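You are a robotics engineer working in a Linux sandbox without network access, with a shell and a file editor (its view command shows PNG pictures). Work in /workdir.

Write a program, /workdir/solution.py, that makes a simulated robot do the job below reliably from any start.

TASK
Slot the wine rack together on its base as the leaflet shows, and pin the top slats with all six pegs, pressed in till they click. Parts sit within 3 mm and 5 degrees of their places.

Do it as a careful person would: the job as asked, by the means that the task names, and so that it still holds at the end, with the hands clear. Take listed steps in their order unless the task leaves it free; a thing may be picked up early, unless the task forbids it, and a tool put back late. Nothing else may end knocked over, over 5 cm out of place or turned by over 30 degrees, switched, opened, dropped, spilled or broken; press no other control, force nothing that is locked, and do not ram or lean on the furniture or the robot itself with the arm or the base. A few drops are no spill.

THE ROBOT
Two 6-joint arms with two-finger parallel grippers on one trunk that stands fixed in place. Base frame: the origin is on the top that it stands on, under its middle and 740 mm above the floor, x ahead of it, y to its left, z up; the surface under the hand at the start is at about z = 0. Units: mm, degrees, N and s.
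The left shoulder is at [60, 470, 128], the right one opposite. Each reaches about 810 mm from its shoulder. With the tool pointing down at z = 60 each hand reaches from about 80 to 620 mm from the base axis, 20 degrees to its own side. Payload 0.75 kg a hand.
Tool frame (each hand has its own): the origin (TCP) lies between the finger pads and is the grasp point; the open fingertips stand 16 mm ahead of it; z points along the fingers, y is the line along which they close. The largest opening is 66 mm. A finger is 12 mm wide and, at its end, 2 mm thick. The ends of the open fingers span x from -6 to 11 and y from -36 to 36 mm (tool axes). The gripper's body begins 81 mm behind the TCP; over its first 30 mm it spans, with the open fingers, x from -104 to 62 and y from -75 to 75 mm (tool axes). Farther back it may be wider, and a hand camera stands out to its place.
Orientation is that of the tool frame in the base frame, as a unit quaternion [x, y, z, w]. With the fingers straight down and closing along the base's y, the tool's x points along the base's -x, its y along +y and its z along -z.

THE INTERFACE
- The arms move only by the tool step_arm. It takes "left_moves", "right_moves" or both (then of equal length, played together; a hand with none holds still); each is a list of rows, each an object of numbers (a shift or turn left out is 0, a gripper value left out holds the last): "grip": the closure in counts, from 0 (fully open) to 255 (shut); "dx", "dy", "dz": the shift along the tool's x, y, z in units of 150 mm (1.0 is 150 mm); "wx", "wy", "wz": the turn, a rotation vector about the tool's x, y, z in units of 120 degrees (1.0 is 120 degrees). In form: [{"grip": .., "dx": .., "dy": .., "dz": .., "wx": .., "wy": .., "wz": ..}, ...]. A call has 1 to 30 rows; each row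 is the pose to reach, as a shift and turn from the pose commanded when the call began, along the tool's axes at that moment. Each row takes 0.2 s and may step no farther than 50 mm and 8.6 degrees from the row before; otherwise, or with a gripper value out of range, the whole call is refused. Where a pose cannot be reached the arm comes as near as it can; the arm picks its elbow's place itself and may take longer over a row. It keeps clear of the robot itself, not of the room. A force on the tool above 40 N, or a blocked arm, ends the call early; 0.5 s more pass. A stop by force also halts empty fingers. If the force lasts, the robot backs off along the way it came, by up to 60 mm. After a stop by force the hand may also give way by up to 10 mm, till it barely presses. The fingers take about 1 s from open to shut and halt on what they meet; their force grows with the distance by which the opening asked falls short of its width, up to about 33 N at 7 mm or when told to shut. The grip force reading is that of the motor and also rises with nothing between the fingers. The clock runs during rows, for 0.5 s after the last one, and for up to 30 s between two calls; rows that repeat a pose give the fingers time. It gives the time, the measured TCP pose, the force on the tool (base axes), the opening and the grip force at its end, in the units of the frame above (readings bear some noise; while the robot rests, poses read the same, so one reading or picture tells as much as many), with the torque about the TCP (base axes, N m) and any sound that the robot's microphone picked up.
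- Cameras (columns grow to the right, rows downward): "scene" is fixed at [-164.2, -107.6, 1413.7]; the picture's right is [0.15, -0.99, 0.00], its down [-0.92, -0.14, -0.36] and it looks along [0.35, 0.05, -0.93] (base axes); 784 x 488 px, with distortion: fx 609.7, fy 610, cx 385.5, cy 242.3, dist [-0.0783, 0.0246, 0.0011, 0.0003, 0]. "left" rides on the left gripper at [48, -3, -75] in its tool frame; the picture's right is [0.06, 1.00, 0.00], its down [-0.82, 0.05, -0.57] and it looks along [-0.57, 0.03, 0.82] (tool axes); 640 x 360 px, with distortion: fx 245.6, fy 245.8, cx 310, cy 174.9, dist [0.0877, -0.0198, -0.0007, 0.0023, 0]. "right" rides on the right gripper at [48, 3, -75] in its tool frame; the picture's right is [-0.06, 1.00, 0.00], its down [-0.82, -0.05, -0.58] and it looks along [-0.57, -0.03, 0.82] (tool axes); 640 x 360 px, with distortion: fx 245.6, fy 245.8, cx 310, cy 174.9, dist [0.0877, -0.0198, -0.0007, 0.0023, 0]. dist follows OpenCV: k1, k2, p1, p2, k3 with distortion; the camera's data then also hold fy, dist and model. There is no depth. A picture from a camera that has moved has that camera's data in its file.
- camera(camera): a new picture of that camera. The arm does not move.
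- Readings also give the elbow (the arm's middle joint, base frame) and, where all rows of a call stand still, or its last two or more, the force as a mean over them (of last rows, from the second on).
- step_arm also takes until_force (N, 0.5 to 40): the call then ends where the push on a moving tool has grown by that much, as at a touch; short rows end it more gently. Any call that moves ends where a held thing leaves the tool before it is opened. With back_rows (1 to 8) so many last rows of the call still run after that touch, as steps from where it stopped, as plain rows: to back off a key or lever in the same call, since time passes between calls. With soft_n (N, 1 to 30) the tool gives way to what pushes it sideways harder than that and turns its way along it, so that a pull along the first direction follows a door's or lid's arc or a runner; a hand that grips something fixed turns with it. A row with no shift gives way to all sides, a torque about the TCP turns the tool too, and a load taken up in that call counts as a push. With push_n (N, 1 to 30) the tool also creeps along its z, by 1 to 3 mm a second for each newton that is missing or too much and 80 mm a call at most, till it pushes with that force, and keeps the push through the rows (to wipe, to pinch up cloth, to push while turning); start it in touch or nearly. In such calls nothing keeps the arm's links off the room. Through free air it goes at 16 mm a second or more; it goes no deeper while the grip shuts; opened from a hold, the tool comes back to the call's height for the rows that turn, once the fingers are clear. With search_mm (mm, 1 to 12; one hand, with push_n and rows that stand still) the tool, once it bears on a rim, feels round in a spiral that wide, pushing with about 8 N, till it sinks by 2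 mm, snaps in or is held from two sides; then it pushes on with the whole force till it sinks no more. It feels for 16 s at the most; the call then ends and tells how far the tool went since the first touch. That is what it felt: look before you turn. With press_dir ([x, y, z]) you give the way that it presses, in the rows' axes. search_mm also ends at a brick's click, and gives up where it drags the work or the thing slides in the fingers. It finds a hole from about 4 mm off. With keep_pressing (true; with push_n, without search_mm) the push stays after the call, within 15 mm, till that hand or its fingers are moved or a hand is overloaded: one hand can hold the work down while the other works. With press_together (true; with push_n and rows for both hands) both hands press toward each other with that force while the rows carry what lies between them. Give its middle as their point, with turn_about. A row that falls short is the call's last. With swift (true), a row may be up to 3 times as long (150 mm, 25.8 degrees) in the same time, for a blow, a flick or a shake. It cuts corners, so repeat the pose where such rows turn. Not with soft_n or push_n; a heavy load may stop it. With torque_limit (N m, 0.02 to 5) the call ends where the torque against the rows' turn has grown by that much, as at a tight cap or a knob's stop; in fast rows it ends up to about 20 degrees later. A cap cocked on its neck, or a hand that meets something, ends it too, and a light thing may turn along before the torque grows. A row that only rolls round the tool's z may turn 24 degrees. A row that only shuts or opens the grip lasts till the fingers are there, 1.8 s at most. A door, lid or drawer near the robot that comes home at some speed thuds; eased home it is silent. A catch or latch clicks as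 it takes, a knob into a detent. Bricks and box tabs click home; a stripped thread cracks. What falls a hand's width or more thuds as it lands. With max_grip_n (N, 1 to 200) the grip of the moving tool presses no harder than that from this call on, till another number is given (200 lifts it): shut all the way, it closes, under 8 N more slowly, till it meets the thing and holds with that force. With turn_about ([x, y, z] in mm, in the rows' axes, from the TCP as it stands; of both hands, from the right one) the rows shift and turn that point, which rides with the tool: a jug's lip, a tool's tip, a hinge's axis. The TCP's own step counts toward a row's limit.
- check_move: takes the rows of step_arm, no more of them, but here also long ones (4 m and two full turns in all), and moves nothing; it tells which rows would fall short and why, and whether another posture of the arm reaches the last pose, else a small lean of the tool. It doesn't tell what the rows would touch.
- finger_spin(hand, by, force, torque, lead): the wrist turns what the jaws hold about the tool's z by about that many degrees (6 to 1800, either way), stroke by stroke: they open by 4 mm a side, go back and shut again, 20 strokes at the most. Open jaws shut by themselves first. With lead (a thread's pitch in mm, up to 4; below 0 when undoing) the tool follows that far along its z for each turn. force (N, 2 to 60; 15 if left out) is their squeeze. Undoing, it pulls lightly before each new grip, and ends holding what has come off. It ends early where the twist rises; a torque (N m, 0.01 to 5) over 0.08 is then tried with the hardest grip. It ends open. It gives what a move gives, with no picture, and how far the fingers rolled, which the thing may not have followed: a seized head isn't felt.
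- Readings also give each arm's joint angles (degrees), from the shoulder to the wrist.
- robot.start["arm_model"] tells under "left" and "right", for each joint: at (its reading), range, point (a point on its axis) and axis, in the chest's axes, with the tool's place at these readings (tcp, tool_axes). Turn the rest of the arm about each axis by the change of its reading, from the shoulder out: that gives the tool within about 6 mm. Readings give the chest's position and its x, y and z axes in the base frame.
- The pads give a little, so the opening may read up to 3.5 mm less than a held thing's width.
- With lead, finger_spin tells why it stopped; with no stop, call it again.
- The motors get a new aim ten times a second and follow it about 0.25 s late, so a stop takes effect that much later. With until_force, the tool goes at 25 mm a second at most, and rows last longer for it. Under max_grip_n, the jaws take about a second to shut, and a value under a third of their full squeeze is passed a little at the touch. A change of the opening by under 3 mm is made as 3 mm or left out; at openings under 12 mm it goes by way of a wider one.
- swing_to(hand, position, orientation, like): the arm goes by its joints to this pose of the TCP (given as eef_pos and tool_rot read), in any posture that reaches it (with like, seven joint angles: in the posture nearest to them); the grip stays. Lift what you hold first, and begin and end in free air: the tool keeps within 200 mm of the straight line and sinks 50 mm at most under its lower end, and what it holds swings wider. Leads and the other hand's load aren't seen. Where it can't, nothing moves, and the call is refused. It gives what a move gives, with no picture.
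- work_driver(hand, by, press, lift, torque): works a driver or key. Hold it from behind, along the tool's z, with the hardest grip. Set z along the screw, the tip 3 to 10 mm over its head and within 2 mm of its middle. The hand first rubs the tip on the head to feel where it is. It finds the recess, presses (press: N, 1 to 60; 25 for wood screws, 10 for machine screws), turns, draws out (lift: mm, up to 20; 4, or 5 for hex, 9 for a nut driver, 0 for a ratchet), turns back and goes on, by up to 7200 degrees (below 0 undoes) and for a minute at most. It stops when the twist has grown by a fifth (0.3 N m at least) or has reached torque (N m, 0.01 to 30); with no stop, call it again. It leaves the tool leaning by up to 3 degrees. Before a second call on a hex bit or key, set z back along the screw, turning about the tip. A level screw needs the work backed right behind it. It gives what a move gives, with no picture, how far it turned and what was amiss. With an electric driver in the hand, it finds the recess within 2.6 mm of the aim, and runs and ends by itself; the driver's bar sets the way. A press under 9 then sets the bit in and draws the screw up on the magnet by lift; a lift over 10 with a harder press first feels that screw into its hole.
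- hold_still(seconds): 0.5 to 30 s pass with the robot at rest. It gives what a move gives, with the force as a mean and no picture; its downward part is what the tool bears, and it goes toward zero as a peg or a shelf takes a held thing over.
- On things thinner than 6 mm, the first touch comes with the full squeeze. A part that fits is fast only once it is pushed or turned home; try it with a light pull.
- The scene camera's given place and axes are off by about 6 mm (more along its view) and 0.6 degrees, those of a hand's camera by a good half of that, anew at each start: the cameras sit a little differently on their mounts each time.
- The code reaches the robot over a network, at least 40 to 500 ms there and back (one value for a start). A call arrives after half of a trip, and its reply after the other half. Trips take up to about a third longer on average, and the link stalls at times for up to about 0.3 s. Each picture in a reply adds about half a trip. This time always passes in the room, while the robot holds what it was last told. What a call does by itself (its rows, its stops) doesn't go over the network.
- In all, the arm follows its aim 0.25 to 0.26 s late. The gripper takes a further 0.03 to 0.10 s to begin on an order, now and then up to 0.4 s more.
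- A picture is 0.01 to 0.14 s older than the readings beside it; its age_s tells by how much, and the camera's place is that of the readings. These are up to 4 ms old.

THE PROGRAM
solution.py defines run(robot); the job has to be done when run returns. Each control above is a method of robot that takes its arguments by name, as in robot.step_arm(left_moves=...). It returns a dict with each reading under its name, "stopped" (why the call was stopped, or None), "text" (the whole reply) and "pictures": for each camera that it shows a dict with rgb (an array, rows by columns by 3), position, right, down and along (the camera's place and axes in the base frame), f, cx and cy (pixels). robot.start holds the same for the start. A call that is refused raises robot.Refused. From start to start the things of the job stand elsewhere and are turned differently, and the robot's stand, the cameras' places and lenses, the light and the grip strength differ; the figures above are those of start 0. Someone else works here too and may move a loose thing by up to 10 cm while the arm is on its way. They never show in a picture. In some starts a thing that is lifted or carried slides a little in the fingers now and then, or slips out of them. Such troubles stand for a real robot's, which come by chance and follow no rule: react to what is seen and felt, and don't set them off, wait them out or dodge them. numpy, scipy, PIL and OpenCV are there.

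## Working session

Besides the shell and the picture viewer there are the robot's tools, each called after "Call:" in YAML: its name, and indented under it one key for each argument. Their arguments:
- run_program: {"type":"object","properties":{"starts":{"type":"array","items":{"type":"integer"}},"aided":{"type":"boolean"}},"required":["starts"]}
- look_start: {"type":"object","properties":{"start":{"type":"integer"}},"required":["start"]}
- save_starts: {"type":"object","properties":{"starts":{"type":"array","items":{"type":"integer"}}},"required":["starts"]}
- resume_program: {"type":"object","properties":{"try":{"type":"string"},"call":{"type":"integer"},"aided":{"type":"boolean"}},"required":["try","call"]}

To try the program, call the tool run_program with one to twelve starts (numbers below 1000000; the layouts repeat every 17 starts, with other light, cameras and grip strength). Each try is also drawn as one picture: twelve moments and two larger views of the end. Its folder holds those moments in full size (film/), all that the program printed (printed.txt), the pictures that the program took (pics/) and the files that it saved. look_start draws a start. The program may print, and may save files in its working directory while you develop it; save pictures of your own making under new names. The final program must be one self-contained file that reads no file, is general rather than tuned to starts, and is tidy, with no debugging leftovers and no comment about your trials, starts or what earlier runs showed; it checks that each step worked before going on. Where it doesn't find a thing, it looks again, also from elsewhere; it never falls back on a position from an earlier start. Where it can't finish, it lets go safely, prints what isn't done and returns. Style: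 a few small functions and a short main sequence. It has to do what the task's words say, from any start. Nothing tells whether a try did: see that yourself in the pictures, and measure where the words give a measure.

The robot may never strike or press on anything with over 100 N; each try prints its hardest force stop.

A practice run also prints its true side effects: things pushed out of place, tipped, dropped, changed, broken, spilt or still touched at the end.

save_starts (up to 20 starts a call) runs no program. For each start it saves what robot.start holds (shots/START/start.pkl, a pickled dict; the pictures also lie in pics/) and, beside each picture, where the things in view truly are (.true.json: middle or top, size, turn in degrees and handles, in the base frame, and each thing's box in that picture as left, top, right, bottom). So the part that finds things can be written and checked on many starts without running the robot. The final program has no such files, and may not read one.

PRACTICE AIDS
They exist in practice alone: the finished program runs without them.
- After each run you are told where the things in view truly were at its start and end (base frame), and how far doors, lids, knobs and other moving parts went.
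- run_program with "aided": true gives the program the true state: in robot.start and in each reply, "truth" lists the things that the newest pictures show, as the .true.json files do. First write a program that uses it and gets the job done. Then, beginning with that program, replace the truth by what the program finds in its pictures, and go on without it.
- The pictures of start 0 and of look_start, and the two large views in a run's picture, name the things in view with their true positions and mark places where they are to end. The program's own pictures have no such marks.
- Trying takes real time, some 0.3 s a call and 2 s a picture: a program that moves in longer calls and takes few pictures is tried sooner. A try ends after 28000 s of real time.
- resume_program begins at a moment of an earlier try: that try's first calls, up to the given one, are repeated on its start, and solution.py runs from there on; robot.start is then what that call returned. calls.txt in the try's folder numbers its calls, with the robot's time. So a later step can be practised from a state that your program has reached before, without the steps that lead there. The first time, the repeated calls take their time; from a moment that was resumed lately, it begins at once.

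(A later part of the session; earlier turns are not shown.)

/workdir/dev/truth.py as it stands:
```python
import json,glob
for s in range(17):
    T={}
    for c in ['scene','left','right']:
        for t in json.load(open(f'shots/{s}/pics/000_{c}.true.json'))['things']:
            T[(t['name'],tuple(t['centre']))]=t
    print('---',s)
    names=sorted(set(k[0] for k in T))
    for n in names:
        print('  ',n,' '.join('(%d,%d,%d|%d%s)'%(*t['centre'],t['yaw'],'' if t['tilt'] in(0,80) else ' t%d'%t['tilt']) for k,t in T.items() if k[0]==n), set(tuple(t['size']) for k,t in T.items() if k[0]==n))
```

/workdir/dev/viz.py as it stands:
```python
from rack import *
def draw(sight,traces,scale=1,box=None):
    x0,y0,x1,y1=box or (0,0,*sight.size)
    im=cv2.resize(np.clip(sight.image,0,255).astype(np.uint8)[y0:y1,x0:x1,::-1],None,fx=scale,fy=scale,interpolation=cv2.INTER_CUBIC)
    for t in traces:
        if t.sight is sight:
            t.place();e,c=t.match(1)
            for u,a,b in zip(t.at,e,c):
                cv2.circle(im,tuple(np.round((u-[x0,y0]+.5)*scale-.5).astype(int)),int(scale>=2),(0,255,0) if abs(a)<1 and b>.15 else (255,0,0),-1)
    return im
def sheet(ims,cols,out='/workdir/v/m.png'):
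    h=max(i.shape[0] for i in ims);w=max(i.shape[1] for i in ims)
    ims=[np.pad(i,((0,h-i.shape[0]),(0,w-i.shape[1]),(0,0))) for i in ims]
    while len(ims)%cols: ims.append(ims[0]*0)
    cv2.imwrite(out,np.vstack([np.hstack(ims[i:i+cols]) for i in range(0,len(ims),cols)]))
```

```bash
cd /workdir; cat src/a_math.py src/b_shapes.py src/c_arm.py
```

```text
"""Builds the wine rack: rails, notched boards, rails, drilled boards, slats, pegs.

All lengths are in mm and all angles in degrees. Poses are 4 x 4 matrices in the base frame.
"""
import cv2
import numpy as np
from scipy.spatial import ConvexHull
from scipy.spatial.transform import Rotation

cv2.setNumThreads(1)


class Trouble(Exception):
    """A step did not work out."""


# ---------------------------------------------------------------- poses

def shift(x=0.0, y=0.0, z=0.0):
    T = np.zeros(np.broadcast(x, y, z).shape + (4, 4)) + np.eye(4)
    T[..., 0, 3], T[..., 1, 3], T[..., 2, 3] = x, y, z
    return T


def turn(axis, degrees):
    a = np.radians(degrees)
    i, j = {'x': (1, 2), 'y': (2, 0), 'z': (0, 1)}[axis]
    T = np.zeros(np.shape(a) + (4, 4)) + np.eye(4)
    T[..., i, i] = T[..., j, j] = np.cos(a)
    T[..., j, i], T[..., i, j] = np.sin(a), -np.sin(a)
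    return T


def inverse(T):
    out = np.zeros_like(T) + np.eye(4)
    out[..., :3, :3] = np.swapaxes(T[..., :3, :3], -1, -2)
    out[..., :3, 3:] = -out[..., :3, :3] @ T[..., :3, 3:]
    return out


def apply(T, points):
    return points @ T[:3, :3].T + T[:3, 3]


def twist(v):
    """The pose for a shift and a rotation vector."""
    T = shift(v[..., 0], v[..., 1], v[..., 2])
    T[..., :3, :3] = Rotation.from_rotvec(v[..., 3:], degrees=True).as_matrix()
    return T


def untwist(T):
    return np.concatenate([T[..., :3, 3], Rotation.from_matrix(T[..., :3, :3]).as_rotvec(degrees=True)], -1)


def carry_over(T):
    """Maps a small twist in the parent's axes to the same motion in the axes of T."""
    R = T[:3, :3].T
    return np.block([[R, np.radians(R @ np.cross(np.eye(3), T[:3, 3]).T)], [np.zeros((3, 3)), R]])


def norm(v):
    return np.sqrt((v * v).sum(-1))


def unit(v):
    return v / (norm(v)[..., None] + 1e-12)


def pointing(x, y, z, heading=0.0, lean=0.0, spin=0.0):
    """A tool pose with the fingers down, leaning towards a heading."""
    return shift(x, y, z) @ turn('z', heading) @ turn('y', 180 - np.asarray(lean)) @ turn('z', spin)


def combinations(*ranges):
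    return [a.ravel() for a in np.meshgrid(*ranges, indexing='ij')]


# ---------------------------------------------------------------- shapes
# An edge sample is a row of: point, tangent, the normals of its two faces, length.

class Hull:
    """A convex solid."""

    def __init__(self, corners):
        corners = np.array(corners, float)
        self.planes = np.unique(ConvexHull(corners).equations.round(4), axis=0)
        self.low, self.high, self.T = corners.min(0), corners.max(0), np.eye(4)

    def distance(self, points):
        return (points @ self.planes[:, :3].T + self.planes[:, 3]).max(-1)


class Prism:
    """An anticlockwise outline in x and z, swept along y."""

    def __init__(self, outline, thickness, T=np.eye(4)):
        flat = np.array(outline, float)
        self.corners, self.half, self.T = np.insert(flat, 1, 0, axis=1), thickness / 2, T
        self.low, self.high = self.corners.min(0) - [0, self.half, 0], self.corners.max(0) + [0, self.half, 0]
        mask = np.zeros(np.ceil(np.ptp(flat, axis=0)[::-1] * 2).astype(int) + 9, np.uint8)
        cv2.fillPoly(mask, [np.round(((flat - flat.min(0)) * 2 + 4) * 16).astype(np.int32)], 1, shift=4)
        outside, inside = (cv2.distanceTransform(m, cv2.DIST_L2, 5) for m in (1 - mask, mask))
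        self.field = (outside - inside + mask) / 2

    def distance(self, points):
        nearest = np.clip(points, self.low, self.high)
        cell = ((nearest - self.low) * 2 + 4.5).astype(int)
        flat = self.field[cell[..., 2], cell[..., 0]] + norm((points - nearest)[..., ::2])
        return np.maximum(flat, np.abs(points[..., 1]) - self.half)

    def edges(self, step):
        sides = np.roll(self.corners, -1, 0) - self.corners
        across = np.array([0, 1.0, 0])
        normals, rows = np.cross(across, unit(sides)), []
        for k, (corner, side) in enumerate(zip(self.corners, sides)):
            for face in (across, -across):
                rows += line_samples(corner + self.half * face, side, normals[k], face, step)
            rows += line_samples(corner - self.half * across, 2 * self.half * across, normals[k], normals[k - 1], step)
        rows = np.array(rows)
        rows[:, :12] = (rows[:, :12].reshape(-1, 3) @ self.T[:3, :3].T).reshape(-1, 12)
        rows[:, :3] += self.T[:3, 3]
        return rows


def line_samples(start, run, normal, other_normal, step):
    count = max(1, round(norm(run) / step))
    return [np.r_[start + run * (k + 0.5) / count, unit(run), normal, other_normal, norm(run) / count]
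            for k in range(count)]


def lathe_edges(profile, x=0.0, y=0.0, sides=20):
    """Edges of a profile of (radius, z) turned about a vertical axis."""
    points = np.insert(np.array(profile, float), 1, 0, axis=1)
    runs = np.diff(points, axis=0)
    normals, rows = np.cross([0, 1.0, 0], unit(runs)), []
    for k in range(sides):
        R, before, after = (turn('z', 360 * (k + d) / sides)[:3, :3] for d in (0, -0.5, 0.5))
        for i in range(1, len(runs)):
            rows.append(np.r_[R @ points[i], R[:, 1], R @ normals[i - 1], R @ normals[i],
                              2 * np.pi * points[i, 0] / sides])
            if runs[i, 2] > 0:
                rows += line_samples(R @ points[i], R @ runs[i], before @ normals[i], after @ normals[i], 2.5)
    return np.array(rows) + np.r_[x, y, np.zeros(11)]


def hole_edges(x, y, z, radius):
    return lathe_edges([(radius + 1, z), (radius, z), (radius, z - 1)], x, y, 14)


def round_hull(profile):
    return Hull([(r * np.cos(a), r * np.sin(a), z) for r, z in profile for a in np.arange(12) * np.pi / 6])


def box_hull(low, high):
    return Hull(np.stack(combinations(*zip(low, high)), 1))


def notch(x, width=16.0, depth=8.0):
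    """A chamfered cut, as (x, depth) from right to left."""
    half = [(width / 2 + 2, 0), (width / 2, 2), (width / 2, depth)]
    return [(x + a, d) for a, d in half] + [(x - a, d) for a, d in half[::-1]]


def scallop(x, radius=38.4, depth=18.1):
    angles = np.linspace(1, -1, 9) * np.arccos(1 - depth / radius)
    return list(zip(x + radius * np.sin(angles), depth - radius + radius * np.cos(angles)))


def plank(length, height, thickness, top=(), bottom=(), T=np.eye(4)):
    half = length / 2
    outline = [(-half, 0)] + [(-x, d) for x, d in bottom] + [(half, 0), (half, height)]
    return Prism(outline + [(x, height - d) for x, d in top] + [(-half, height)], thickness, T)


LIGHT, DARK, PAPER = range(3)
HALF_SPAN, RAIL_GAP, SLAT_PITCH = 105.0, 58.0, 56.0


class Kind:
    """What the parts of one sort share: shape, colour, and how they rest on the table."""

    def __init__(self, name, colour, solids, extra_edges=(), rest=np.eye(4), step=5.0):
        self.name, self.colour, self.solids, self.rest = name, colour, solids, rest
        self.edges = np.vstack([s.edges(step) for s in solids if isinstance(s, Prism)] + list(extra_edges))
        self.low, self.high = self.edges[:, :3].min(0), self.edges[:, :3].max(0)
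        self.middle = (self.low + self.high) / 2

    def distance(self, points):
        return np.min([s.distance(apply(inverse(s.T), points)) for s in self.solids], 0)


BOARD_CUTS = notch(RAIL_GAP) + notch(-RAIL_GAP)
RAIL_CUTS = notch(HALF_SPAN) + scallop(44) + scallop(-44) + notch(-HALF_SPAN)
GROOVES = [p for k in (1, 0, -1) for p in notch(k * SLAT_PITCH, 40.6, 3)]
PEG_SHAFT, PEG_HEAD = [(2.5, 0), (4, 5), (4, 28)], [(8, 28), (8, 38)]

BASE = Kind('base', LIGHT, [plank(195, 15.5, 160)] + [
    plank(170, 36, 15, BOARD_CUTS, T=shift(x) @ turn('z', 90)) for x in (-HALF_SPAN, HALF_SPAN)])
RAIL = Kind('rail', DARK, [plank(250, 56, 15, RAIL_CUTS, RAIL_CUTS)])
NOTCHED = Kind('notched board', LIGHT, [plank(170, 76, 15, BOARD_CUTS, BOARD_CUTS)])
DRILLED = Kind('drilled board', LIGHT, [plank(170, 76, 15, GROOVES, BOARD_CUTS)],
               [hole_edges(k * SLAT_PITCH, 0, 73, 4.0) for k in (-1, 0, 1)])
SLAT = Kind('slat', DARK, [plank(250, 12, 40)], [hole_edges(x, 0, 12, 4.3) for x in (-HALF_SPAN, HALF_SPAN)])
PEG = Kind('peg', LIGHT, [round_hull(PEG_SHAFT), round_hull(PEG_HEAD)],
           [lathe_edges([(0, 0)] + PEG_SHAFT + PEG_HEAD + [(0, 38)])], rest=shift(-18.7, 0, 3.0) @ turn('y', 80))
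HOLDER = Kind('peg holder', LIGHT, [plank(124, 22, 68)])
LEAFLET = Kind('leaflet', PAPER, [plank(420, 306, 3, T=shift(0, 0, 1) @ turn('x', -30))], step=12)


# ---------------------------------------------------------------- arms

UPPER_ARM, ELBOW_OFFSET, FOREARM, HAND = 300.0, 60.0, 300.0, 199.7
JOINT_AXES = (2, 1, 1, 2, 1, 2)
LOWEST = np.array([-150, -75, 9, -168, 14, -168.0])
HIGHEST = np.array([150, 66, 165, 168, 122, 168.0])
OPEN = 66.0

FINGER_CORNERS = [(side * x, y, z) for side in (-1, 1) for x, y, z in (
    (5.5, 0, 16), (5.5, 2, 16), (15.5, 26, -34), (24, 28, -48), (31, 0, -57), (24, 28, -60), (20, 35, -81), (18, 0, -81))]
FINGERS = [Hull(np.array(FINGER_CORNERS) * [1, side, 1]) for side in (1, -1)]
LINK_BOXES = [
    (0, (-55, -60, -70), (55, 60, 30)),
    (1, (-20, -25, 0), (20, 25, 300)),
    (2, (-80, -55, -25), (25, 55, 60)),
    (2, (-20, -28, 60), (20, 28, 170)),
    (3, (-28, -35, -130), (28, 35, 22)),
    (4, (-25, -32, 0), (45, 32, 70)),
    (5, (-35, -25, -132), (25, 25, -105)),
    (5, (-22, -76, -115), (22, 76, -81)),
    (5, (22, -10, -92), (63, 10, -70)),
    (5, (-105, -24, -140), (-35, 24, -85))]
LINKS = [(frame, box_hull(low, high)) for frame, low, high in LINK_BOXES]


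def chain(q):
    """The six link frames, seen from the shoulder; the last is the tool."""
    F = [turn('z', q[..., 0])]
    F.append(F[-1] @ turn('y', q[..., 1]))
    F.append(F[-1] @ shift(ELBOW_OFFSET, 0, UPPER_ARM) @ turn('y', q[..., 2]))
    F.append(F[-1] @ shift(0, 0, FOREARM) @ turn('z', q[..., 3]))
    F.append(F[-1] @ turn('y', q[..., 4]))
    F.append(F[-1] @ turn('z', q[..., 5]) @ shift(0, 0, HAND))
    return F


def unchain(T):
    """Joint angles for tool poses seen from the shoulder; NaN where they are too far."""
    wrist = T[..., :3, 3] - HAND * T[..., :3, 2]
    upper, kink = np.hypot(UPPER_ARM, ELBOW_OFFSET), np.arctan2(ELBOW_OFFSET, UPPER_ARM)
    cosine = (norm(wrist) ** 2 - upper ** 2 - FOREARM ** 2) / (2 * upper * FOREARM)
    bend = np.arccos(np.where(np.abs(cosine) <= 1, cosine, np.nan))
    raised = (np.arctan2(norm(wrist[..., :2]), wrist[..., 2]) - kink
              - np.arctan2(FOREARM * np.sin(bend), upper + FOREARM * np.cos(bend)))
    waist, shoulder, elbow = np.degrees([np.arctan2(wrist[..., 1], wrist[..., 0]), raised, bend + kink])
    M = inverse(turn('z', waist) @ turn('y', shoulder + elbow)) @ T
    hand = np.degrees([np.arctan2(M[..., 1, 2], M[..., 0, 2]), np.arccos(np.clip(M[..., 2, 2], -1, 1)),
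                       np.arctan2(M[..., 2, 1], -M[..., 2, 0])])
    return np.stack([waist, shoulder, elbow, *hand], -1)


def picture_pose(picture):
    T = shift(*picture['position'])
    T[:3, :3] = Rotation.from_matrix(np.array([picture[k] for k in ('right', 'down', 'along')]).T).as_matrix()
    return T


class Arm:
    """One arm with its camera, and what has been learnt about its true geometry."""
    DOUBT = np.r_[[3.0] * 6, 5, 5, 5, 0.4, 0.4, 0.01, 3, 3, 5, 0.5, 0.5, 0.5]

    def __init__(self, name, side, start):
        self.name, self.side = name, side
        self.shoulder = self.root = shift(60, 470 * side, 128)
        self.offset = np.zeros(6)
        self.read(start)
        self.given_mount = self.mount = inverse(self.as_read(self.q)) @ picture_pose(start['pictures'][name])
        self.aim, self.bias, self.load = self.q, np.zeros(6), None

    def read(self, reply):
        T = shift(*reply[self.name + '_eef_pos'])
        T[:3, :3] = Rotation.from_quat(reply[self.name + '_tool_rot']).as_matrix()
        self.q = unchain(inverse(self.shoulder) @ T)
        self.width = reply[self.name + '_width']

    def as_read(self, q):
        return self.shoulder @ chain(q)[5]

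    def frames(self, q):
        return [self.root @ F for F in chain(q + self.offset)]

    def pose(self):
        return self.frames(self.q)[5]

    def solve(self, T):
        """The joint readings that truly put the tool at T; NaN where it cannot get."""
        q = unchain(inverse(self.root) @ T) - self.offset
        return np.where(np.all((q > LOWEST) & (q < HIGHEST), -1)[..., None], q, np.nan)

    def solids(self, q=None):
        F = self.frames(self.q if q is None else q)
        fingers = [(hull, F[5] @ shift(0, side * self.width / 2)) for hull, side in zip(FINGERS, (1, -1))]
        return fingers + [(hull, F[k]) for k, hull in LINKS]

    def posture_at(self, picture):
        return unchain(inverse(self.shoulder) @ picture_pose(picture) @ inverse(self.given_mount))

    def camera(self, q):
        """The camera's pose, and how it changes with the unknowns."""
        F = self.frames(q)
        T = F[5] @ self.mount
        joints = [carry_over(inverse(f) @ T)[:, 3 + axis] for f, axis in zip(F, JOINT_AXES)]
        return T, np.c_[np.array(joints).T, carry_over(inverse(self.root) @ T), np.eye(6)]

    def nudge(self, step):
        self.offset = self.offset + step[:6]
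        self.root, self.mount = self.root @ twist(step[6:12]), self.mount @ twist(step[12:])


class SceneCamera:
    DOUBT = np.array([6, 6, 12, 0.6, 0.6, 0.6])
    name = 'scene'

    def __init__(self, start):
        self.T = picture_pose(start['pictures']['scene'])

    def posture_at(self, picture):
        return None

    def camera(self, q):
        return self.T, np.eye(6)

    def nudge(self, step):
        self.T = self.T @ twist(step)
```

```bash
cd /workdir; cat src/d_vision.py
```

```text
# ---------------------------------------------------------------- seeing

def lookup(image, pixels):
    flat = pixels.reshape(-1, pixels.shape[-2], 2).astype(np.float32)
    found = cv2.remap(image, flat, None, cv2.INTER_LINEAR, borderMode=cv2.BORDER_REPLICATE)
    return found.reshape(pixels.shape[:-1] + image.shape[2:])


def ramp(value, low, high):
    return np.clip((value - low) / (high - low), 0, 1)


def hidden(eye, points, solids, margin=0.0):
    """Tells which points lie behind any of the posed solids."""
    out, along = np.zeros(len(points), bool), 0.02 + 0.96 * np.linspace(0, 1, 12) ** 1.5
    for solid, T in solids:
        into = inverse(T @ solid.T)
        p = apply(into, points)
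        ray = apply(into, eye) - p + 1e-9
        a, b = (solid.low - margin - p) / ray, (solid.high + margin - p) / ray
        near, far = np.minimum(a, b), np.maximum(a, b)
        enter = np.maximum(np.maximum(near[:, 0], near[:, 1]), np.maximum(near[:, 2], 0))
        leave = np.minimum(np.minimum(far[:, 0], far[:, 1]), np.minimum(far[:, 2], 1))
        i = np.flatnonzero((leave > enter) & ~out)
        if len(i):
            t = enter[i, None] + (leave - enter)[i, None] * along
            out[i] = solid.distance(p[i, None] + t[..., None] * ray[i, None]).min(1) < margin - 0.1
    return out


class Part:
    DOUBT = np.zeros(6)

    def __init__(self, kind):
        self.kind, self.T, self.seated, self.fit = kind, None, False, (0.0, 0.0)

    def solids(self):
        return [(solid, self.T) for solid in self.kind.solids]

    def middle(self):
        return apply(self.T, self.kind.middle)

    def nudge(self, step):
        self.T = self.T @ twist(step)


class Sight:
    """A picture with its camera model."""
    DOUBT = np.array([0.3, 0.3, 0.3, 0.06, 0.06, 0.06])

    def __init__(self, owner, picture, arms):
        self.owner, self.q = owner, owner.posture_at(picture)
        self.postures = [(arm, arm.q) for arm in arms]
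        self.focal = np.array([picture['f'], picture['fy']], np.float32)
        self.centre = np.array([picture['cx'], picture['cy']], np.float32)
        self.distortion = [float(k) for k in picture['dist'][:4]]
        self.image = cv2.GaussianBlur(picture['rgb'].astype(np.float32), (0, 0), 0.6)
        self.size, self.wobble = np.array(self.image.shape[1::-1]), np.eye(4)
        self.nudge(np.zeros(6))

    def nudge(self, step):
        self.wobble = self.wobble @ twist(step)
        T, self.leverage = self.owner.camera(self.q)
        self.T = T @ self.wobble

    def pixels(self, local):
        depth = np.maximum(local[..., 2], 1)
        x, y = local[..., 0] / depth, local[..., 1] / depth
        k1, k2, p1, p2 = self.distortion
        r = np.minimum(x * x + y * y, 2.6)
        a, xy = 1 + r * (k1 + k2 * r), 2 * x * y
        return np.stack([x * a + p1 * xy + p2 * (r + 2 * x * x),
                         y * a + p2 * xy + p1 * (r + 2 * y * y)], -1) * self.focal + self.centre

    def project(self, points):
        return self.pixels(apply(inverse(self.T).astype(points.dtype), points))

    def shows(self, pixels, border=3):
        u, v = pixels[..., 0], pixels[..., 1]
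        return (u > border) & (v > border) & (u < self.size[0] - 1 - border) & (v < self.size[1] - 1 - border)

    def table_colours(self):
        x, y = combinations(np.arange(150, 550, 10.0), np.arange(-550, 551, 10.0))
        pixels = self.project(np.c_[x, y, 0 * x])
        colours = lookup(self.image, pixels)[self.shows(pixels)]
        return colours[(colours[:, 1] > 70) & (colours[:, 1] < 220)]

    def classify(self, table):
        """Maps how much each pixel looks like light wood, dark wood, paper and bare table."""
        smooth = cv2.GaussianBlur(self.image, (0, 0), 0.7)
        red, green, blue = cv2.split(cv2.log((smooth + 10) / (table + 10).astype(np.float32)))
        redness, yellowness = red - green, green - blue
        wood = np.maximum(ramp(redness, 0.07, 0.14), ramp(yellowness, 0.08, 0.18) * ramp(smooth[..., 0], 225, 245))
        lit = ramp(green, -0.9, -0.65)
        light = ramp(yellowness - 0.85 * redness, -0.05, 0.03)
        paper = (1 - wood) * ramp(green, 0.1, 0.3)
        self.classes = cv2.merge([wood * light, wood * (1 - light), paper, (1 - wood) * lit])

    def trace(self, parts, others=()):
        """For each part, the edge samples that this camera can see."""
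        facing = [self.facing_edges(part) for part in parts]
        points = np.vstack([apply(p.T, E[:, :3] + 0.4 * unit(E[:, 6:9] + E[:, 9:12])) for p, E in zip(parts, facing)])
        eye = self.T[:3, 3]
        robot = [s for arm, q in self.postures for s in arm.solids(q) if s[0].distance(apply(inverse(s[1]), eye)) > 4]
        clear = ~hidden(eye, points, robot, 1.5)
        clear[clear] = ~hidden(eye, points[clear], [s for part in [*parts, *others] for s in part.solids()])
        groups = np.split(clear, np.cumsum([len(E) for E in facing])[:-1])
        return [Trace(self, part, E[keep]) for part, E, keep in zip(parts, facing, groups) if keep.sum() > 3]

    def facing_edges(self, part):
        E, A = part.kind.edges, inverse(self.T) @ part.T
        view = unit(inverse(A)[:3, 3] - E[:, :3])
        one, other = (view * E[:, 6:9]).sum(1), (view * E[:, 9:12]).sum(1)
        outline = (one > 0) != (other > 0)
        crease = ((E[:, 6:9] * E[:, 9:12]).sum(1) < 0.8) & (np.minimum(one, other) > 0.1)
        local = apply(A, E[:, :3])
        return np.c_[E, outline][(outline | crease) & (local[:, 2] > 20) & self.shows(self.pixels(local))]


class Trace:
    """The visible edges of one part in one picture."""

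    def __init__(self, sight, part, edges):
        self.sight, self.part, self.edges = sight, part, edges
        self.outline, self.matched = edges[:, 13], 0.0
        self.place()

    def place(self):
        E, pixels = self.edges, self.sight.pixels
        self.A = inverse(self.sight.T) @ self.part.T
        self.local, R = apply(self.A, E[:, :3]), self.A[:3, :3].T
        self.at = pixels(self.local)
        along = pixels(self.local + 0.5 * E[:, 3:6] @ R) - self.at
        outward = pixels(self.local + 0.2 * (E[:, 6:9] + E[:, 9:12]) @ R) - self.at
        normal = unit(along)[:, ::-1] * [1, -1]
        self.normal = normal * np.where((outward * normal).sum(1) < 0, -1, 1)[:, None]
        self.weight = np.minimum(norm(along) * E[:, 12] / 2, 1.5)

    def evidence(self, moves, reach):
        """How well the edges would lie on the picture after each of these moves in the camera's axes."""
        pick = slice(None, None, 1 + len(self.edges) * len(moves) // 40000)
        moves = moves.astype(np.float32)
        at = self.sight.pixels(self.local[pick].astype(np.float32) @ np.swapaxes(moves[:, :3, :3], 1, 2)
                               + moves[:, None, :3, 3])
        step = (reach * self.normal[pick]).astype(np.float32)
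        change = np.abs(lookup(self.sight.image, at - step) - lookup(self.sight.image, at + step)) @ np.ones(3, 'f')
        inner, outer = (lookup(self.sight.classes, at + k * step) for k in (-1, 1))
        anything, colour = np.float32([1, 1, 0, 1]), np.eye(4, dtype='f')[self.part.kind.colour]
        edge = outer @ anything * change / (change + 60) + outer @ (anything - colour) * self.outline[pick]
        score = inner @ colour * edge - 0.3 * inner @ (anything - colour)
        return (score * self.sight.shows(at, 0)) @ self.weight[pick] * pick.step

    def match(self, spread):
        """Distances to the nearest fitting edges in the picture, and how clear those are."""
        reach = int(np.ceil(2.5 * spread)) + 3
        steps = np.arange(-reach, reach + 1)
        normal = self.normal[:, None]
        line, beside = self.at[:, None] + steps[:, None] * normal, 1.2 * normal[..., ::-1] * [-1, 1]
        colours = sum(lookup(self.sight.image, line + k * beside) for k in (-1, 0, 1)) / 3
        slope = norm(colours[:, 2:] - colours[:, :-2])
        contrast = (slope / ((colours[:, 2:] + colours[:, :-2]).sum(2) / 4 + 40))[:, 1:-1] ** 2
        inside = lookup(self.sight.classes, line[:, 2:-2] - 2 * normal)[..., self.part.kind.colour]
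        peak = (slope[:, 1:-1] >= slope[:, :-2]) & (slope[:, 1:-1] > slope[:, 2:])
        clarity = contrast / (contrast + 0.01) * (0.15 + 0.85 * inside) * peak
        best = (clarity * np.exp(-0.5 * (steps[2:-2] / (spread + 0.5)) ** 2)).argmax(1)
        row = np.arange(len(best))
        a, m, c = slope[row, best], slope[row, best + 1], slope[row, best + 2]
        fine = np.clip(0.5 * (a - c) / np.minimum(a - 2 * m + c, -1e-6), -0.5, 0.5)
        return steps[2:-2][best] + fine, clarity[row, best]

    def equations(self, spread):
        """Normal equations for a small twist of the part in its own axes."""
        self.place()
        error, clarity = self.match(spread)
        weight = self.weight * clarity / (1 + (error / (0.6 * spread)) ** 2)
        self.matched = self.weight @ ((np.abs(error) < 1) * ramp(clarity, 0.05, 0.3))
        moved = self.sight.pixels(self.local + 0.1 * self.A[:3, :3].T[:, None])
        slope = 10 * ((moved - self.at) * self.normal).sum(2).T
        J = np.c_[slope, np.radians(np.cross(self.edges[:, :3], slope))]
        return J.T * weight @ J, J.T @ (weight * error)


def best_step(score, covariance, reaches, samples, seed=0):
    """Searches the likely steps for the one that scores best, at ever finer scales."""
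    random, best = np.random.default_rng(seed), np.zeros(len(covariance))
    centre = best
    for reach in reaches:
        steps = random.multivariate_normal(centre, covariance, samples, method='eigh', check_valid='ignore')
        steps[:2] = best, centre
        elite = steps[np.argsort(-score(steps, reach))[:samples // 16]]
        best, centre = elite[0], elite[:len(elite) // 2].mean(0)
        covariance = 0.8 * (elite - centre).T @ (elite - centre) / len(elite) + 0.1 * covariance
    return best


class Belief:
    """A Kalman filter over the cameras' true geometry and the poses of all parts."""

    def __init__(self, things):
        ends = np.cumsum([len(thing.DOUBT) for thing in things])
        self.slots = {thing: np.arange(end - len(thing.DOUBT), end) for thing, end in zip(things, ends)}
        self.P, self.strayed = np.zeros((ends[-1], ends[-1])), np.zeros(ends[-1])
        for thing in things:
            self.forget(thing, np.diag(thing.DOUBT ** 2))

    def covariance(self, thing):
        return self.P[np.ix_(self.slots[thing], self.slots[thing])]

    def forget(self, thing, covariance):
        i = self.slots[thing]
        self.P[i], self.P[:, i], self.strayed[i] = 0, 0, 0
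        self.P[np.ix_(i, i)] = covariance + 1e-5 * np.eye(len(i))

    def push(self, thing, step):
        thing.nudge(step)
        self.strayed = self.strayed.copy()
        self.strayed[self.slots[thing]] += step

    def loosen(self, parts, doubt, frame):
        """Allows for the parts having moved together by about doubt, in the axes of frame."""
        G = np.zeros((len(self.P), 6))
        for part in parts:
            G[self.slots[part]] = carry_over(inverse(frame) @ part.T) * doubt
        self.P += G @ G.T

    def update(self, traces, spreads, keep=True):
        """Fits everything to the traced edges; with keep, the filter also grows surer."""
        sights = list(dict.fromkeys(trace.sight for trace in traces))
        known = len(self.P)
        slots = {**self.slots, **{s: known + 6 * k + np.arange(6) for k, s in enumerate(sights)}}
        prior = np.diag(np.r_[np.zeros(known), np.tile(Sight.DOUBT ** -2, len(sights))])
        prior[:known, :known] = np.linalg.inv(self.P)
        total = np.r_[self.strayed, np.ravel([untwist(s.wobble) for s in sights])]
        for spread in spreads:
            H, b = prior.copy(), -prior @ total
            for trace in traces:
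                h, g = trace.equations(spread)
                back = -carry_over(trace.A)
                J = np.c_[np.eye(6), back, back @ trace.sight.leverage] / spread
                i = np.r_[slots[trace.part], slots[trace.sight], slots[trace.sight.owner]]
                H[np.ix_(i, i)] += J.T @ h @ J
                b[i] += J.T @ g / spread
            step = np.linalg.solve(H, b)
            total += step
            for thing, i in slots.items():
                if getattr(thing, 'T', True) is not None:
                    thing.nudge(step[i])
        self.strayed = total[:known] * (not keep)
        if keep:
            P = np.linalg.inv(H)[:known, :known]
            self.P = (P + P.T) / 2


def agreement(traces, part=None):
    """The share of the traced edges, or of one part's, that was found in the pictures, and their amount."""
    traces = [trace for trace in traces if part in (None, trace.part)]
    amount = sum(trace.weight.sum() for trace in traces)
    return sum(trace.matched for trace in traces) / (amount + 1e-9), amount
```

```bash
cd /workdir; cat src/e_find.py; cat build.py; cat dev/d1.py dev/data.py; cat dev/all.sh
```

```text
# ---------------------------------------------------------------- finding parts on the table

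CELL, CORNER, CELLS = 3.0, np.array([-12.0, -720.0]), (272, 496)
ON_TABLE = np.array([1, 1, 0.01, 0.005, 0.005, 0.6])


def unexplained(sight, known):
    """The picture's class maps without what the known parts account for."""
    classes = sight.classes.copy()
    for part in known:
        local = apply(inverse(sight.T) @ part.T, part.kind.edges[::3, :3])
        if (local[:, 2] > 30).all():
            mask = np.zeros(classes.shape[:2], np.uint8)
            outline = cv2.convexHull(np.round(sight.pixels(local)).astype(np.int32))
            cv2.polylines(cv2.fillConvexPoly(mask, outline, 1), [outline], True, 1, 4)
            classes[mask > 0, :4 if part.kind is LEAFLET else 3] = 0
    return classes


def votes(sights, maps, colour, level):
    """From -1 to 1 for each cell at this height: is it filled with this colour, as seen from all sides?"""
    x, y = np.meshgrid(*((np.arange(n // 4) * 4 + 1.5) * CELL + c for n, c in zip(CELLS, CORNER)))
    total = np.zeros(CELLS[::-1] + (4,), np.float32)
    for sight, classes in zip(sights, maps):
        pixels = sight.project(np.dstack([x, y, 0 * x + level]).astype(np.float32))
        total += cv2.remap(classes, cv2.resize(pixels, CELLS), None, cv2.INTER_LINEAR)
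    against = total[..., 3] - total[..., PAPER] * (colour == PAPER)
    return (total[..., colour] - against) / (total[..., 0] + total[..., 1] + total[..., 3] + 0.7)


def stencils(kind, rest):
    """For a few heights, weights that reward the part's section and punish the space round it."""
    reach = int(norm(apply(rest, kind.edges[:, :3])[:, :2]).max() / CELL) + 6
    x, y = np.meshgrid(*[np.arange(-reach, reach + 1) * CELL] * 2)
    if kind is LEAFLET:
        inside, near = (np.abs(x) < 210) & (np.abs(y - 15) < 15), (np.abs(x) < 240) & (np.abs(y) < 30)
        return [(0.0, np.float32(inside / inside.sum() - (near & ~inside) / (near & ~inside).sum()))]
    top = apply(rest, kind.edges[:, :3])[:, 2].max()
    levels = (0.35 * top, 0.8 * top, top + 22)
    distances = [kind.distance(apply(inverse(rest), np.dstack([x, y, 0 * x + z]))) for z in levels]
    near = cv2.dilate(np.uint8(distances[0] < 0), np.ones((9, 9), np.uint8)) > 0
    out = []
    for level, distance in zip(levels, distances):
        inside, ring = distance < 0, near & (distance > 3)
        weights = inside / max(inside.sum(), 1) - 0.5 * ring / ring.sum()
        out.append((level, np.float32(weights * (0.4 if inside.any() else 0.2) * 1.4)))
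    return out


def candidates(sights, known, kind, rest):
    """Likely poses of a part of this kind on the table, best first."""
    maps = [unexplained(sight, known) for sight in sights]
    layers = [(votes(sights, maps, kind.colour, level), weights) for level, weights in stencils(kind, rest)]
    headings = {PEG: range(0, 360, 15), LEAFLET: range(-130, -49, 3)}.get(kind, range(0, 180, 3))
    best, best_heading = np.full(CELLS[::-1], -9, np.float32), np.zeros(CELLS[::-1])
    for heading in headings:
        score = 0
        for layer, weights in layers:
            M = cv2.getRotationMatrix2D((len(weights) // 2,) * 2, -heading, 1)
            score += cv2.filter2D(layer, -1, cv2.warpAffine(weights, M, weights.shape), borderType=cv2.BORDER_CONSTANT)
        best_heading[score > best] = heading
        best = np.maximum(best, score)
    if kind is LEAFLET:
        best[:, int(720 / CELL):] = 0
    j, i = np.nonzero((best == cv2.dilate(best, np.ones((7, 7), np.uint8))) & (best > 0.05))
    order = np.argsort(-best[j, i])[:40]
    i, j = i[order], j[order]
    return shift(CORNER[0] + CELL * i, CORNER[1] + CELL * j) @ turn('z', best_heading[j, i]) @ rest


def overlap(part, others):
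    """How deep the part reaches into any of the others."""
    points = apply(part.T, part.kind.edges[::2, :3])
    return max([-other.kind.distance(apply(inverse(other.T), points)).min() for other in others], default=-99)


def remember(*things):
    return [(thing, dict(vars(thing))) for thing in things]


def restore(states):
    for thing, state in states:
        vars(thing).update(state)


class Scene:
    """The parts, the cameras, and what is believed about them."""

    def __init__(self, start):
        self.arms = [Arm('left', 1, start), Arm('right', -1, start)]
        self.overview = SceneCamera(start)
        self.parts = [Part(kind) for kind, count in (
            (BASE, 1), (LEAFLET, 1), (DRILLED, 2), (NOTCHED, 2), (HOLDER, 1), (RAIL, 4), (SLAT, 3), (PEG, 6))
            for _ in range(count)]
        self.base, self.table_colour = self.parts[0], {}
        self.belief = Belief([*self.arms, self.overview, *self.parts])

    def known(self, but=()):
        return [part for part in self.parts if part.T is not None and part not in but]

    def set_down(self, part, T, doubt):
        """Takes the part to be resting at about T."""
        part.T = T
        self.belief.forget(part, 0)
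        self.belief.loosen([part], doubt * ON_TABLE, shift(*part.middle()))

    def traces(self, sights, parts):
        return [trace for sight in sights for trace in sight.trace(parts, self.known(parts))]

    def realign(self, part, sights, reaches, covariance=None, samples=200):
        """Moves a doubtful part to where it fits these pictures best, and tells how well."""
        traces = sorted(self.traces(sights, [part]), key=lambda trace: -trace.weight.sum())[:6]

        def score(steps, reach):
            moves = twist(steps)
            return sum(t.evidence(t.A @ moves @ inverse(t.A), reach) for t in traces) + np.zeros(len(steps))

        best = best_step(score, self.belief.covariance(part) if covariance is None else covariance, reaches, samples)
        part.nudge(best)
        return score(best[None], 1.5)[0] / (agreement(traces)[1] + 20)

    def learn_colours(self, sights):
        for owner in (*self.arms, self.overview):
            colours = np.vstack([sight.table_colours() for sight in sights if sight.owner is owner])
            redness = colours[:, 0] / colours[:, 1]
            self.table_colour[owner] = np.median(colours[redness < np.percentile(redness, 50)], 0)
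        for sight in sights:
            sight.classify(self.table_colour[sight.owner])

    def calibrate(self, arm, sights, seed):
        """Learns the arm's true geometry from its pictures of the base; tells how well they fit then."""
        for share, reaches in ((1.0, (14, 12, 10, 8, 6)), (0.1, (6, 5, 4, 3, 2, 2))):
            traces = self.traces(sights, [self.base])
            step = best_step(lambda steps, reach: sum(t.evidence(twist(-steps @ t.sight.leverage.T), reach)
                                                      for t in traces) + np.zeros(len(steps)),
                             share * self.belief.covariance(arm), reaches, 400, seed)
            self.belief.push(arm, step)
            for sight in sights:
                sight.nudge(np.zeros(6))
        self.belief.update(self.traces(sights, [self.base]), (3, 2, 2), keep=False)
        traces = self.traces(sights, [self.base])
        self.belief.update(traces, (1.5, 1, 1), keep=False)
        print(arm.name[0], '%.2f' % agreement(traces)[0], end=' ')
        return agreement(traces)[0]

    def find_base(self, sights):
        """Finds the base in the overview and calibrates both arms on it."""
        overviews, guesses = [sight for sight in sights if sight.owner is self.overview], []
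        for source in (overviews, sights):
            for T in candidates(source, [], BASE, BASE.rest)[:4]:
                self.set_down(self.base, T, 15.0)
                guesses.append((self.realign(self.base, overviews[-2:], (6, 4, 2.5, 1.5)), self.base.T))
        for _, T in sorted(guesses, key=lambda guess: -guess[0])[:3]:
            self.set_down(self.base, T, 15.0)
            before = remember(self.belief, self.overview, *self.arms, *sights)
            self.belief.update(self.traces(overviews, [self.base]), (2, 1, 1))
            if all(self.calibrate_surely(arm, [s for s in sights if s.owner is arm]) for arm in self.arms):
                return
            restore(before)
        self.base.T = None

    def calibrate_surely(self, arm, sights):
        things = self.belief, self.base, self.overview, *self.arms, *sights
        before, tries = remember(*things), []
        while len(tries) < 5 and not any(fit > 0.75 for fit, _ in tries):
            restore(before)
            tries.append((self.calibrate(arm, sights, len(tries)), remember(*things)))
        fit, state = max(tries, key=lambda attempt: attempt[0])
        restore(state)
        self.belief.update(self.traces(sights, [self.base]), (1,))
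        return fit > 0.55

    def place_missing(self, sights, rejected):
        """Puts each missing part on the best free candidate."""
        for kind in dict.fromkeys(part.kind for part in self.parts if part.T is None):
            found = iter(candidates(sights, self.known(), kind, kind.rest))
            for part in [p for p in self.parts if p.kind is kind and p.T is None]:
                for T in found:
                    self.set_down(part, T, 3.0)
                    if overlap(part, self.known([part])) < (1 if kind is PEG else 5) and not any(
                            k is kind and norm(part.middle() - at) < 10 for k, at in rejected):
                        self.fit_candidate(part, sights)
                        break
                else:
                    part.T = None

    def fit_candidate(self, part, sights):
        about, fits = shift(*part.middle()), []
        for T in [part.T] + [about @ turn('z', 180) @ inverse(about) @ part.T] * (part.kind is PEG):
            self.set_down(part, T, 6.0 if part.kind in (PEG, LEAFLET) else 2.5)
            fits.append((self.realign(part, sights, (4, 2.5, 1.5)), part.T))
        self.set_down(part, max(fits, key=lambda fit: fit[0])[1], 3.0)

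    def sort_boards(self, boards, sights):
        """Tells the drilled boards from the notched ones by their top edges."""
        def fit(part, kind):
            guess = Part(kind)
            guess.T = part.T
            traces = [trace for sight in sights for trace in sight.trace([guess], self.known([part]))]
            for trace in traces:
                trace.equations(1)
            return agreement(traces)[0]

        kinds = sorted((part.kind for part in boards), key=lambda kind: kind is NOTCHED)
        for part, kind in zip(sorted(boards, key=lambda p: fit(p, NOTCHED) - fit(p, DRILLED)), kinds):
            part.kind = kind

    def find(self, sights):
        """Looks for all missing parts in these pictures, and keeps those that fit."""
        rejected = []
        for _ in range(4):
            missing = [part for part in self.parts if part.T is None]
            self.place_missing(sights, rejected)
            fresh = [part for part in missing if part.T is not None]
            self.belief.update(self.traces(sights, self.known()), (2, 1.5), keep=False)
            self.sort_boards([part for part in fresh if part.kind in (NOTCHED, DRILLED)], sights)
            for part in fresh:
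                if part.kind is not PEG:
                    self.realign(part, sights, (2.5, 1.5), np.diag([64.0, 0, 0, 0, 0, 0]), 50)
            traces = self.traces(sights, self.known())
            self.belief.update(traces, (1.5, 1, 1), keep=False)
            for part in fresh:
                share, amount = agreement(traces, part)
                if share < 0.45 or amount < 15:
                    print('rej', part.kind.name[:4], round(share, 2), end=' ')
                    rejected.append((part.kind, part.middle()))
                    part.T = None
            if len(self.known()) == len(self.parts) or not fresh:
                break
        self.belief.update([trace for trace in traces if trace.part.T is not None], (1,))


import glob,sys
src=''.join(open(f).read() for f in sorted(glob.glob('/workdir/src/[a-y]_*.py'))).rstrip()+'\n'
open('/workdir/dev/rack.py','w').write(src)
if len(sys.argv)>1:
    extra=''.join(open(f).read() for f in sys.argv[1:] if f!='final')
    open('/workdir/solution.py','w').write(src+extra)
import os;os.environ['OMP_NUM_THREADS']=os.environ['OPENBLAS_NUM_THREADS']='1'
from viz import *
from data import *
import sys,time
np.set_printoptions(precision=1,suppress=True,linewidth=200)
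NAMES={'wine rack base':BASE,'scalloped rail':RAIL,'notched side board':NOTCHED,'drilled side board':DRILLED,'top slat':SLAT,'oak peg':PEG}
def setup(k,use=range(10)):
    log=load(k);start=dict(log[0]['o'],pictures=log[0]['pics']);S=Scene(start);sights=[]
    own={o.name:o for o in (*S.arms,S.overview)}
    for n,l in enumerate(log[:10]):
        for a in S.arms: a.read(l['o'])
        sights+=[Sight(own[c],p,S.arms) for c,p in l['pics'].items() if n in use or c=='scene']
    S.learn_colours(sights)
    return S,sights,truth(log)
def compare(S,T):
    A=np.array([t['centre'][:2] for t in T if NAMES.get(t['name'])]);out=[]
    for t in T:
        k=NAMES.get(t['name'])
        if k:
            c=[p for p in S.known() if p.kind is k]
            if not c: out.append((k.name,999,999));continue
            p=min(c,key=lambda p:norm(p.middle()[:2]-t['centre'][:2]));out.append((k.name,*(p.middle()[:2]-t['centre'][:2])))
    d=np.array([o[1:] for o in out]);m=np.median(d,0)
    return m,[(o[0],a.round()) for o,a,e in zip(out,A,d) if norm(e-m)>6]
if __name__=='__main__':
  for k in map(int,sys.argv[1:]):
    t0=time.time();S,sights,T=setup(k)
    S.find_base(sights);t1=time.time()
    b=[t for t in T if 'base' in t['name']][0]
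    if S.base.T is None: print(k,'NO BASE');continue
    e=S.base.middle()-b['centre']
    S.find(sights);t2=time.time()
    tr=S.traces(sights,S.known())
    for t in tr: t.equations(1)
    print(k,'base',e,*compare(S,T),'%.1f %.1f'%(t1-t0,t2-t1),'scene %.2f'%agreement([t for t in tr if t.sight.owner is S.overview])[0],[p.T[:2,3] for p in S.known() if p.kind is LEAFLET])
    print('    ',' '.join('%s%d'%(p.kind.name[0],100*agreement(tr,p)[0]) if p.T is not None else p.kind.name+'?' for p in S.parts),flush=True)
    import pickle;pickle.dump(dict(parts=[(p.kind.name,p.T) for p in S.parts],arms=[(a.offset,a.root,a.mount,a.given_mount) for a in S.arms],P=S.belief.P),open(f'/workdir/dev/found{k}.pkl','wb'))
  sheet([draw(s,tr) for s in sights[3:15]],3)
import pickle,glob,os
RUNS={int(d.split('start')[1])%17:d for d in sorted(glob.glob('/workdir/runs/00[67]_start*')) if os.path.exists(d+'/log.pkl')}
def load(k): return pickle.load(open(RUNS[k]+'/log.pkl','rb'))
def truth(log):
    T={}
    for l in log:
        for t in l['truth'] or []: T[(t['name'],tuple(t['centre']))]=t
    return list(T.values())
(python3 $1 0 1 2 3 4 5 6 7 8 > /tmp/a.txt 2>&1 &  python3 $1 9 10 11 12 13 14 15 16 >/tmp/b.txt 2>&1; wait); cat /tmp/a.txt /tmp/b.txt | cut -c1-330
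```

View /workdir/start0/pics/000_scene.png

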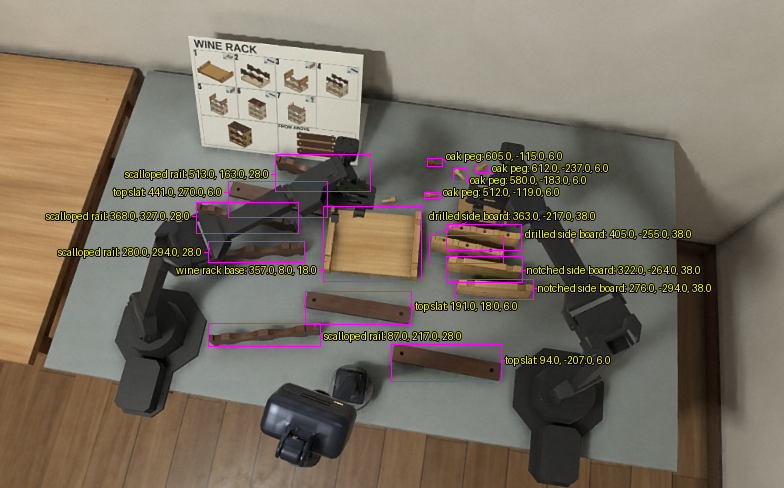

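```bash
cd /workdir/dev; cat viz.py d2.py d3.py d4.py exp_survey.py; ls; python3 truth.py | head -60
```

```text
from rack import *
def draw(sight,traces,scale=1,box=None):
    x0,y0,x1,y1=box or (0,0,*sight.size)
    im=cv2.resize(np.clip(sight.image,0,255).astype(np.uint8)[y0:y1,x0:x1,::-1],None,fx=scale,fy=scale,interpolation=cv2.INTER_CUBIC)
    for t in traces:
        if t.sight is sight:
            t.place();e,c=t.match(1)
            for u,a,b in zip(t.at,e,c):
                cv2.circle(im,tuple(np.round((u-[x0,y0]+.5)*scale-.5).astype(int)),int(scale>=2),(0,255,0) if abs(a)<1 and b>.15 else (255,0,0),-1)
    return im
def sheet(ims,cols,out='/workdir/v/m.png'):
    h=max(i.shape[0] for i in ims);w=max(i.shape[1] for i in ims)
    ims=[np.pad(i,((0,h-i.shape[0]),(0,w-i.shape[1]),(0,0))) for i in ims]
    while len(ims)%cols: ims.append(ims[0]*0)
    cv2.imwrite(out,np.vstack([np.hstack(ims[i:i+cols]) for i in range(0,len(ims),cols)]))
from d1 import *
import pickle,rack
def reload(k):
    S,sights,T=setup(k);f=pickle.load(open(f'found{k}.pkl','rb'))
    K={x.name:x for x in (BASE,LEAFLET,DRILLED,NOTCHED,HOLDER,RAIL,SLAT,PEG)}
    for p,(n,t) in zip(S.parts,f['parts']): p.kind=K[n];p.T=t
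    for a,(o,r,m,g) in zip(S.arms,f['arms']): a.offset,a.root,a.mount=o,r,m
    S.belief.P=f['P']
    for s in sights: s.nudge(np.zeros(6))
    return S,sights,T
if __name__=='__main__':
  for k,y in ((1,398),(11,342),(10,315)):
    S,sights,T=reload(k);sights=[s for s in sights if s.q is not None];L=S.parts[1];res=[]
    for lean in (28,30,32,34,36):
      for ln in (300,310,320,330):
        L.kind=Kind('leaflet',PAPER,[plank(420,ln,3,T=shift(0,0,1)@turn('x',-lean))],step=12)
        S.set_down(L,shift(568,y)@turn('z',-90),5);S.realign(L,sights,(4,2))
        tr=S.traces(sights,[L]);b=remember(S.belief,*S.arms,*sights);S.belief.update(tr,(3,2,1,1),keep=False);restore(b)
        res.append((round(agreement(tr)[0],2),lean,ln,L.T[:2,3].round()))
    print(k,sorted(res,key=lambda r:-r[0])[:4])
from d1 import *
ims=[]
for k,h in ((7,1),(14,0)):
    S,sights,T=setup(k)
    b=[t for t in T if 'base' in t['name']][0]
    S.set_down(S.base,shift(*b['centre'][:2])@turn('z',b['yaw']),2)
    ss=[s for s in sights if s.owner is S.arms[h]];S.calibrate_surely(S.arms[h],ss);print(S.arms[h].offset)
    tr=S.traces(ss,[S.base])
    ims+=[cv2.resize(draw(s,tr),(512,288),interpolation=cv2.INTER_AREA) for s in ss[:8]]
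sheet(ims,4)
from d2 import *
out=[]
rng=np.random.default_rng(0)
for k in (0,1,3,4,5,6,8,9,10,11,12,15):
    S,sights,T=reload(k);sol=[s for p in S.known() for s in p.solids()]
    for s in sights:
        if s.q is None: continue
        rob=[x for a,q in s.postures for x in a.solids(q) if x[0].distance(apply(inverse(x[1]),s.T[:3,3]))>4]
        sm=cv2.GaussianBlur(s.image,(0,0),.7);eye=s.T[:3,3]
        sets=[(3,np.c_[rng.uniform(60,760,600),rng.uniform(-600,650,600),np.zeros(600)],None)]
        for p in S.known():
            if p.kind is PEG: continue
            P=rng.uniform(p.kind.low,p.kind.high,(600,3));P=P[p.kind.distance(P)<-4.5] if p.kind is not LEAFLET else apply(p.kind.solids[0].T,rng.uniform([-200,0,8],[200,0,300],(100,3)))
            sets.append((p.kind.colour,apply(p.T,P[:40]),p))
        for c,P,p in sets:
            if not len(P): continue
            oth=[x for o in S.known() if o is not p for x in o.solids()]
            u=s.project(P);ok=s.shows(u)&(apply(inverse(s.T),P)[:,2]>30)&~hidden(eye,P,rob+oth,5)
            if ok.any():
                col=lookup(sm,u[ok]);l=np.log((col+10)/(S.table_colour[s.owner]+10))
                out.append(np.c_[0*l[:,0]+c,l[:,0]-l[:,1],l[:,1]-l[:,2],l[:,1],col,lookup(s.classes,u[ok]),0*l[:,0]+k])
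D=np.vstack(out);np.save('colours.npy',D)
ims=[]
for lo,hi in ((0,90),(90,235),(235,256)):
    im=np.full((600,600,3),255,np.uint8)
    for c,colr in ((3,(120,120,120)),(2,(255,120,0)),(0,(0,170,255)),(1,(40,40,160))):
        d=D[(D[:,0]==c)&(D[:,4]>=lo)&(D[:,4]<hi)];d=d[rng.permutation(len(d))[:5000]]
        for x,y in d[:,1:3]: cv2.circle(im,(int(100+x*600),int(500-y*600)),0,colr,-1)
    for v in np.arange(0,.8,.1): cv2.line(im,(int(100+v*600),0),(int(100+v*600),8),(0,0,0));cv2.line(im,(0,int(500-v*600)),(8,int(500-v*600)),(0,0,0))
    ims.append(im)
sheet(ims,3)
for c in range(4): print(c,(D[:,0]==c).sum(),D[D[:,0]==c,7:11].mean(0).round(2).tolist(),np.percentile(D[D[:,0]==c,3],[2,10,50,90,98]).round(2).tolist())
import sys; sys.path.insert(0,'/workdir/dev')
from kin import *
import pickle
SURVEY=[(300,210,310,-50,5,0),(360,290,300,-90,20,0),(440,230,290,-10,25,0),(340,340,310,0,3,0),(190,250,310,0,-3,0),(230,220,290,-140,10,0),(310,420,310,-90,0,0),(330,450,300,70,5,0),(400,300,280,-25,15,180)]
def run(robot):
    log=[];Q={}
    def go(tg,grip=None):
        n=1
        for h,q in tg.items():
            P=[fk(h,Q[h]+(q-Q[h])*i/20) for i in range(21)]
            d=np.array([vec(inv(a)@b) for a,b in zip(P,P[1:])])
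            n=max(n,int(np.ceil(20*max(np.linalg.norm(d[:,:3],axis=1).max()/40,np.linalg.norm(d[:,3:],axis=1).max()/7.5))))
        S={h:Q[h].copy() for h in tg};idx=list(range(1,n+1))+[n]
        for k in range(0,len(idx),20):
            rows={}
            for h,q in tg.items():
                rows[h+'_moves']=[]
                for i in idx[k:k+20]:
                    a=S[h]+(q-S[h])*i/n;v=vec(inv(fk(h,Q[h]))@fk(h,a))
                    r=dict(zip(['dx','dy','dz','wx','wy','wz'],map(float,[*(v[:3]/150),*(v[3:]/120)])))
                    if grip and h in grip: r['grip']=grip[h]
                    rows[h+'_moves'].append(r)
                Q[h]=a
            o=robot.step_arm(**rows)
        return o
    def snap(o,cams):
        pics={}
        for c in cams:
            r=robot.camera(camera=c);pics[c]=r['pictures'][c]
        log.append(dict(o=o,aim={h:Q[h].copy() for h in Q},pics=pics,truth=r.get('truth')))
    s=dict(robot.start);log.append(dict(o={k:v for k,v in s.items() if k!='pictures'},pics=s['pictures'],truth=s.get('truth')))
    for h in SIDE:
        A=down([300,SIDE[h]*260,310],-40*SIDE[h],5);Q[h]=ik(h,A)[0]
        o=robot.swing_to(hand=h,position=list(map(float,A[:3,3])),orientation=list(map(float,Rot.from_matrix(A[:3,:3]).as_quat())))
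    for k,(x,y,z,yaw,pitch,spin) in enumerate(SURVEY):
        o=go({h:ik(h,down([x,g*y,z],g*yaw,pitch,spin-8*g*(spin>0)))[0] for h,g in SIDE.items()})
        snap(o,['left','right']+['scene']*(k in(4,7)))
    if False and abs(robot.start['left_eef_pos'][1]-80)<1:
        go({h:ik(h,down([300,g*250,300],-50*g,10))[0] for h,g in SIDE.items()})
        for k,yaw in enumerate([0,45,90,135,180,180,90]):
            o=go({'left':ik('left',down([330,70,260],-90,85))[0],'right':ik('right',down([330,-190,210],yaw,0))[0]},grip={'right':200*(k>4)})
            snap(o,['left','scene'])
    pickle.dump(log,open('log.pkl','wb'))
__pycache__
all.sh
armdata.pkl
ba.pkl
ba.py
cams.pkl
colours.npy
crop.py
d1.py
d2.py
d3.py
d4.py
data.py
exp_survey.py
found0.pkl
found1.pkl
found10.pkl
found11.pkl
found12.pkl
found13.pkl
found14.pkl
found15.pkl
found16.pkl
found2.pkl
found3.pkl
found4.pkl
found5.pkl
found6.pkl
found8.pkl
found9.pkl
geo.py
kin.py
mont.py
rack.py
sheet.py
t1.py
t2.py
t3.py
t4.py
t5.py
t6.py
t7.py
t8.py
t9.py
truth.py
viz.pyTraceback (most recent call last):
  File "/workdir/dev/truth.py", line 5, in <module>
    for t in json.load(open(f'shots/{s}/pics/000_{c}.true.json'))['things']:
                       ~~~~^^^^^^^^^^^^^^^^^^^^^^^^^^^^^^^^^^^^^
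FileNotFoundError: [Errno 2] No such file or directory: 'shots/0/pics/000_scene.true.json'
```

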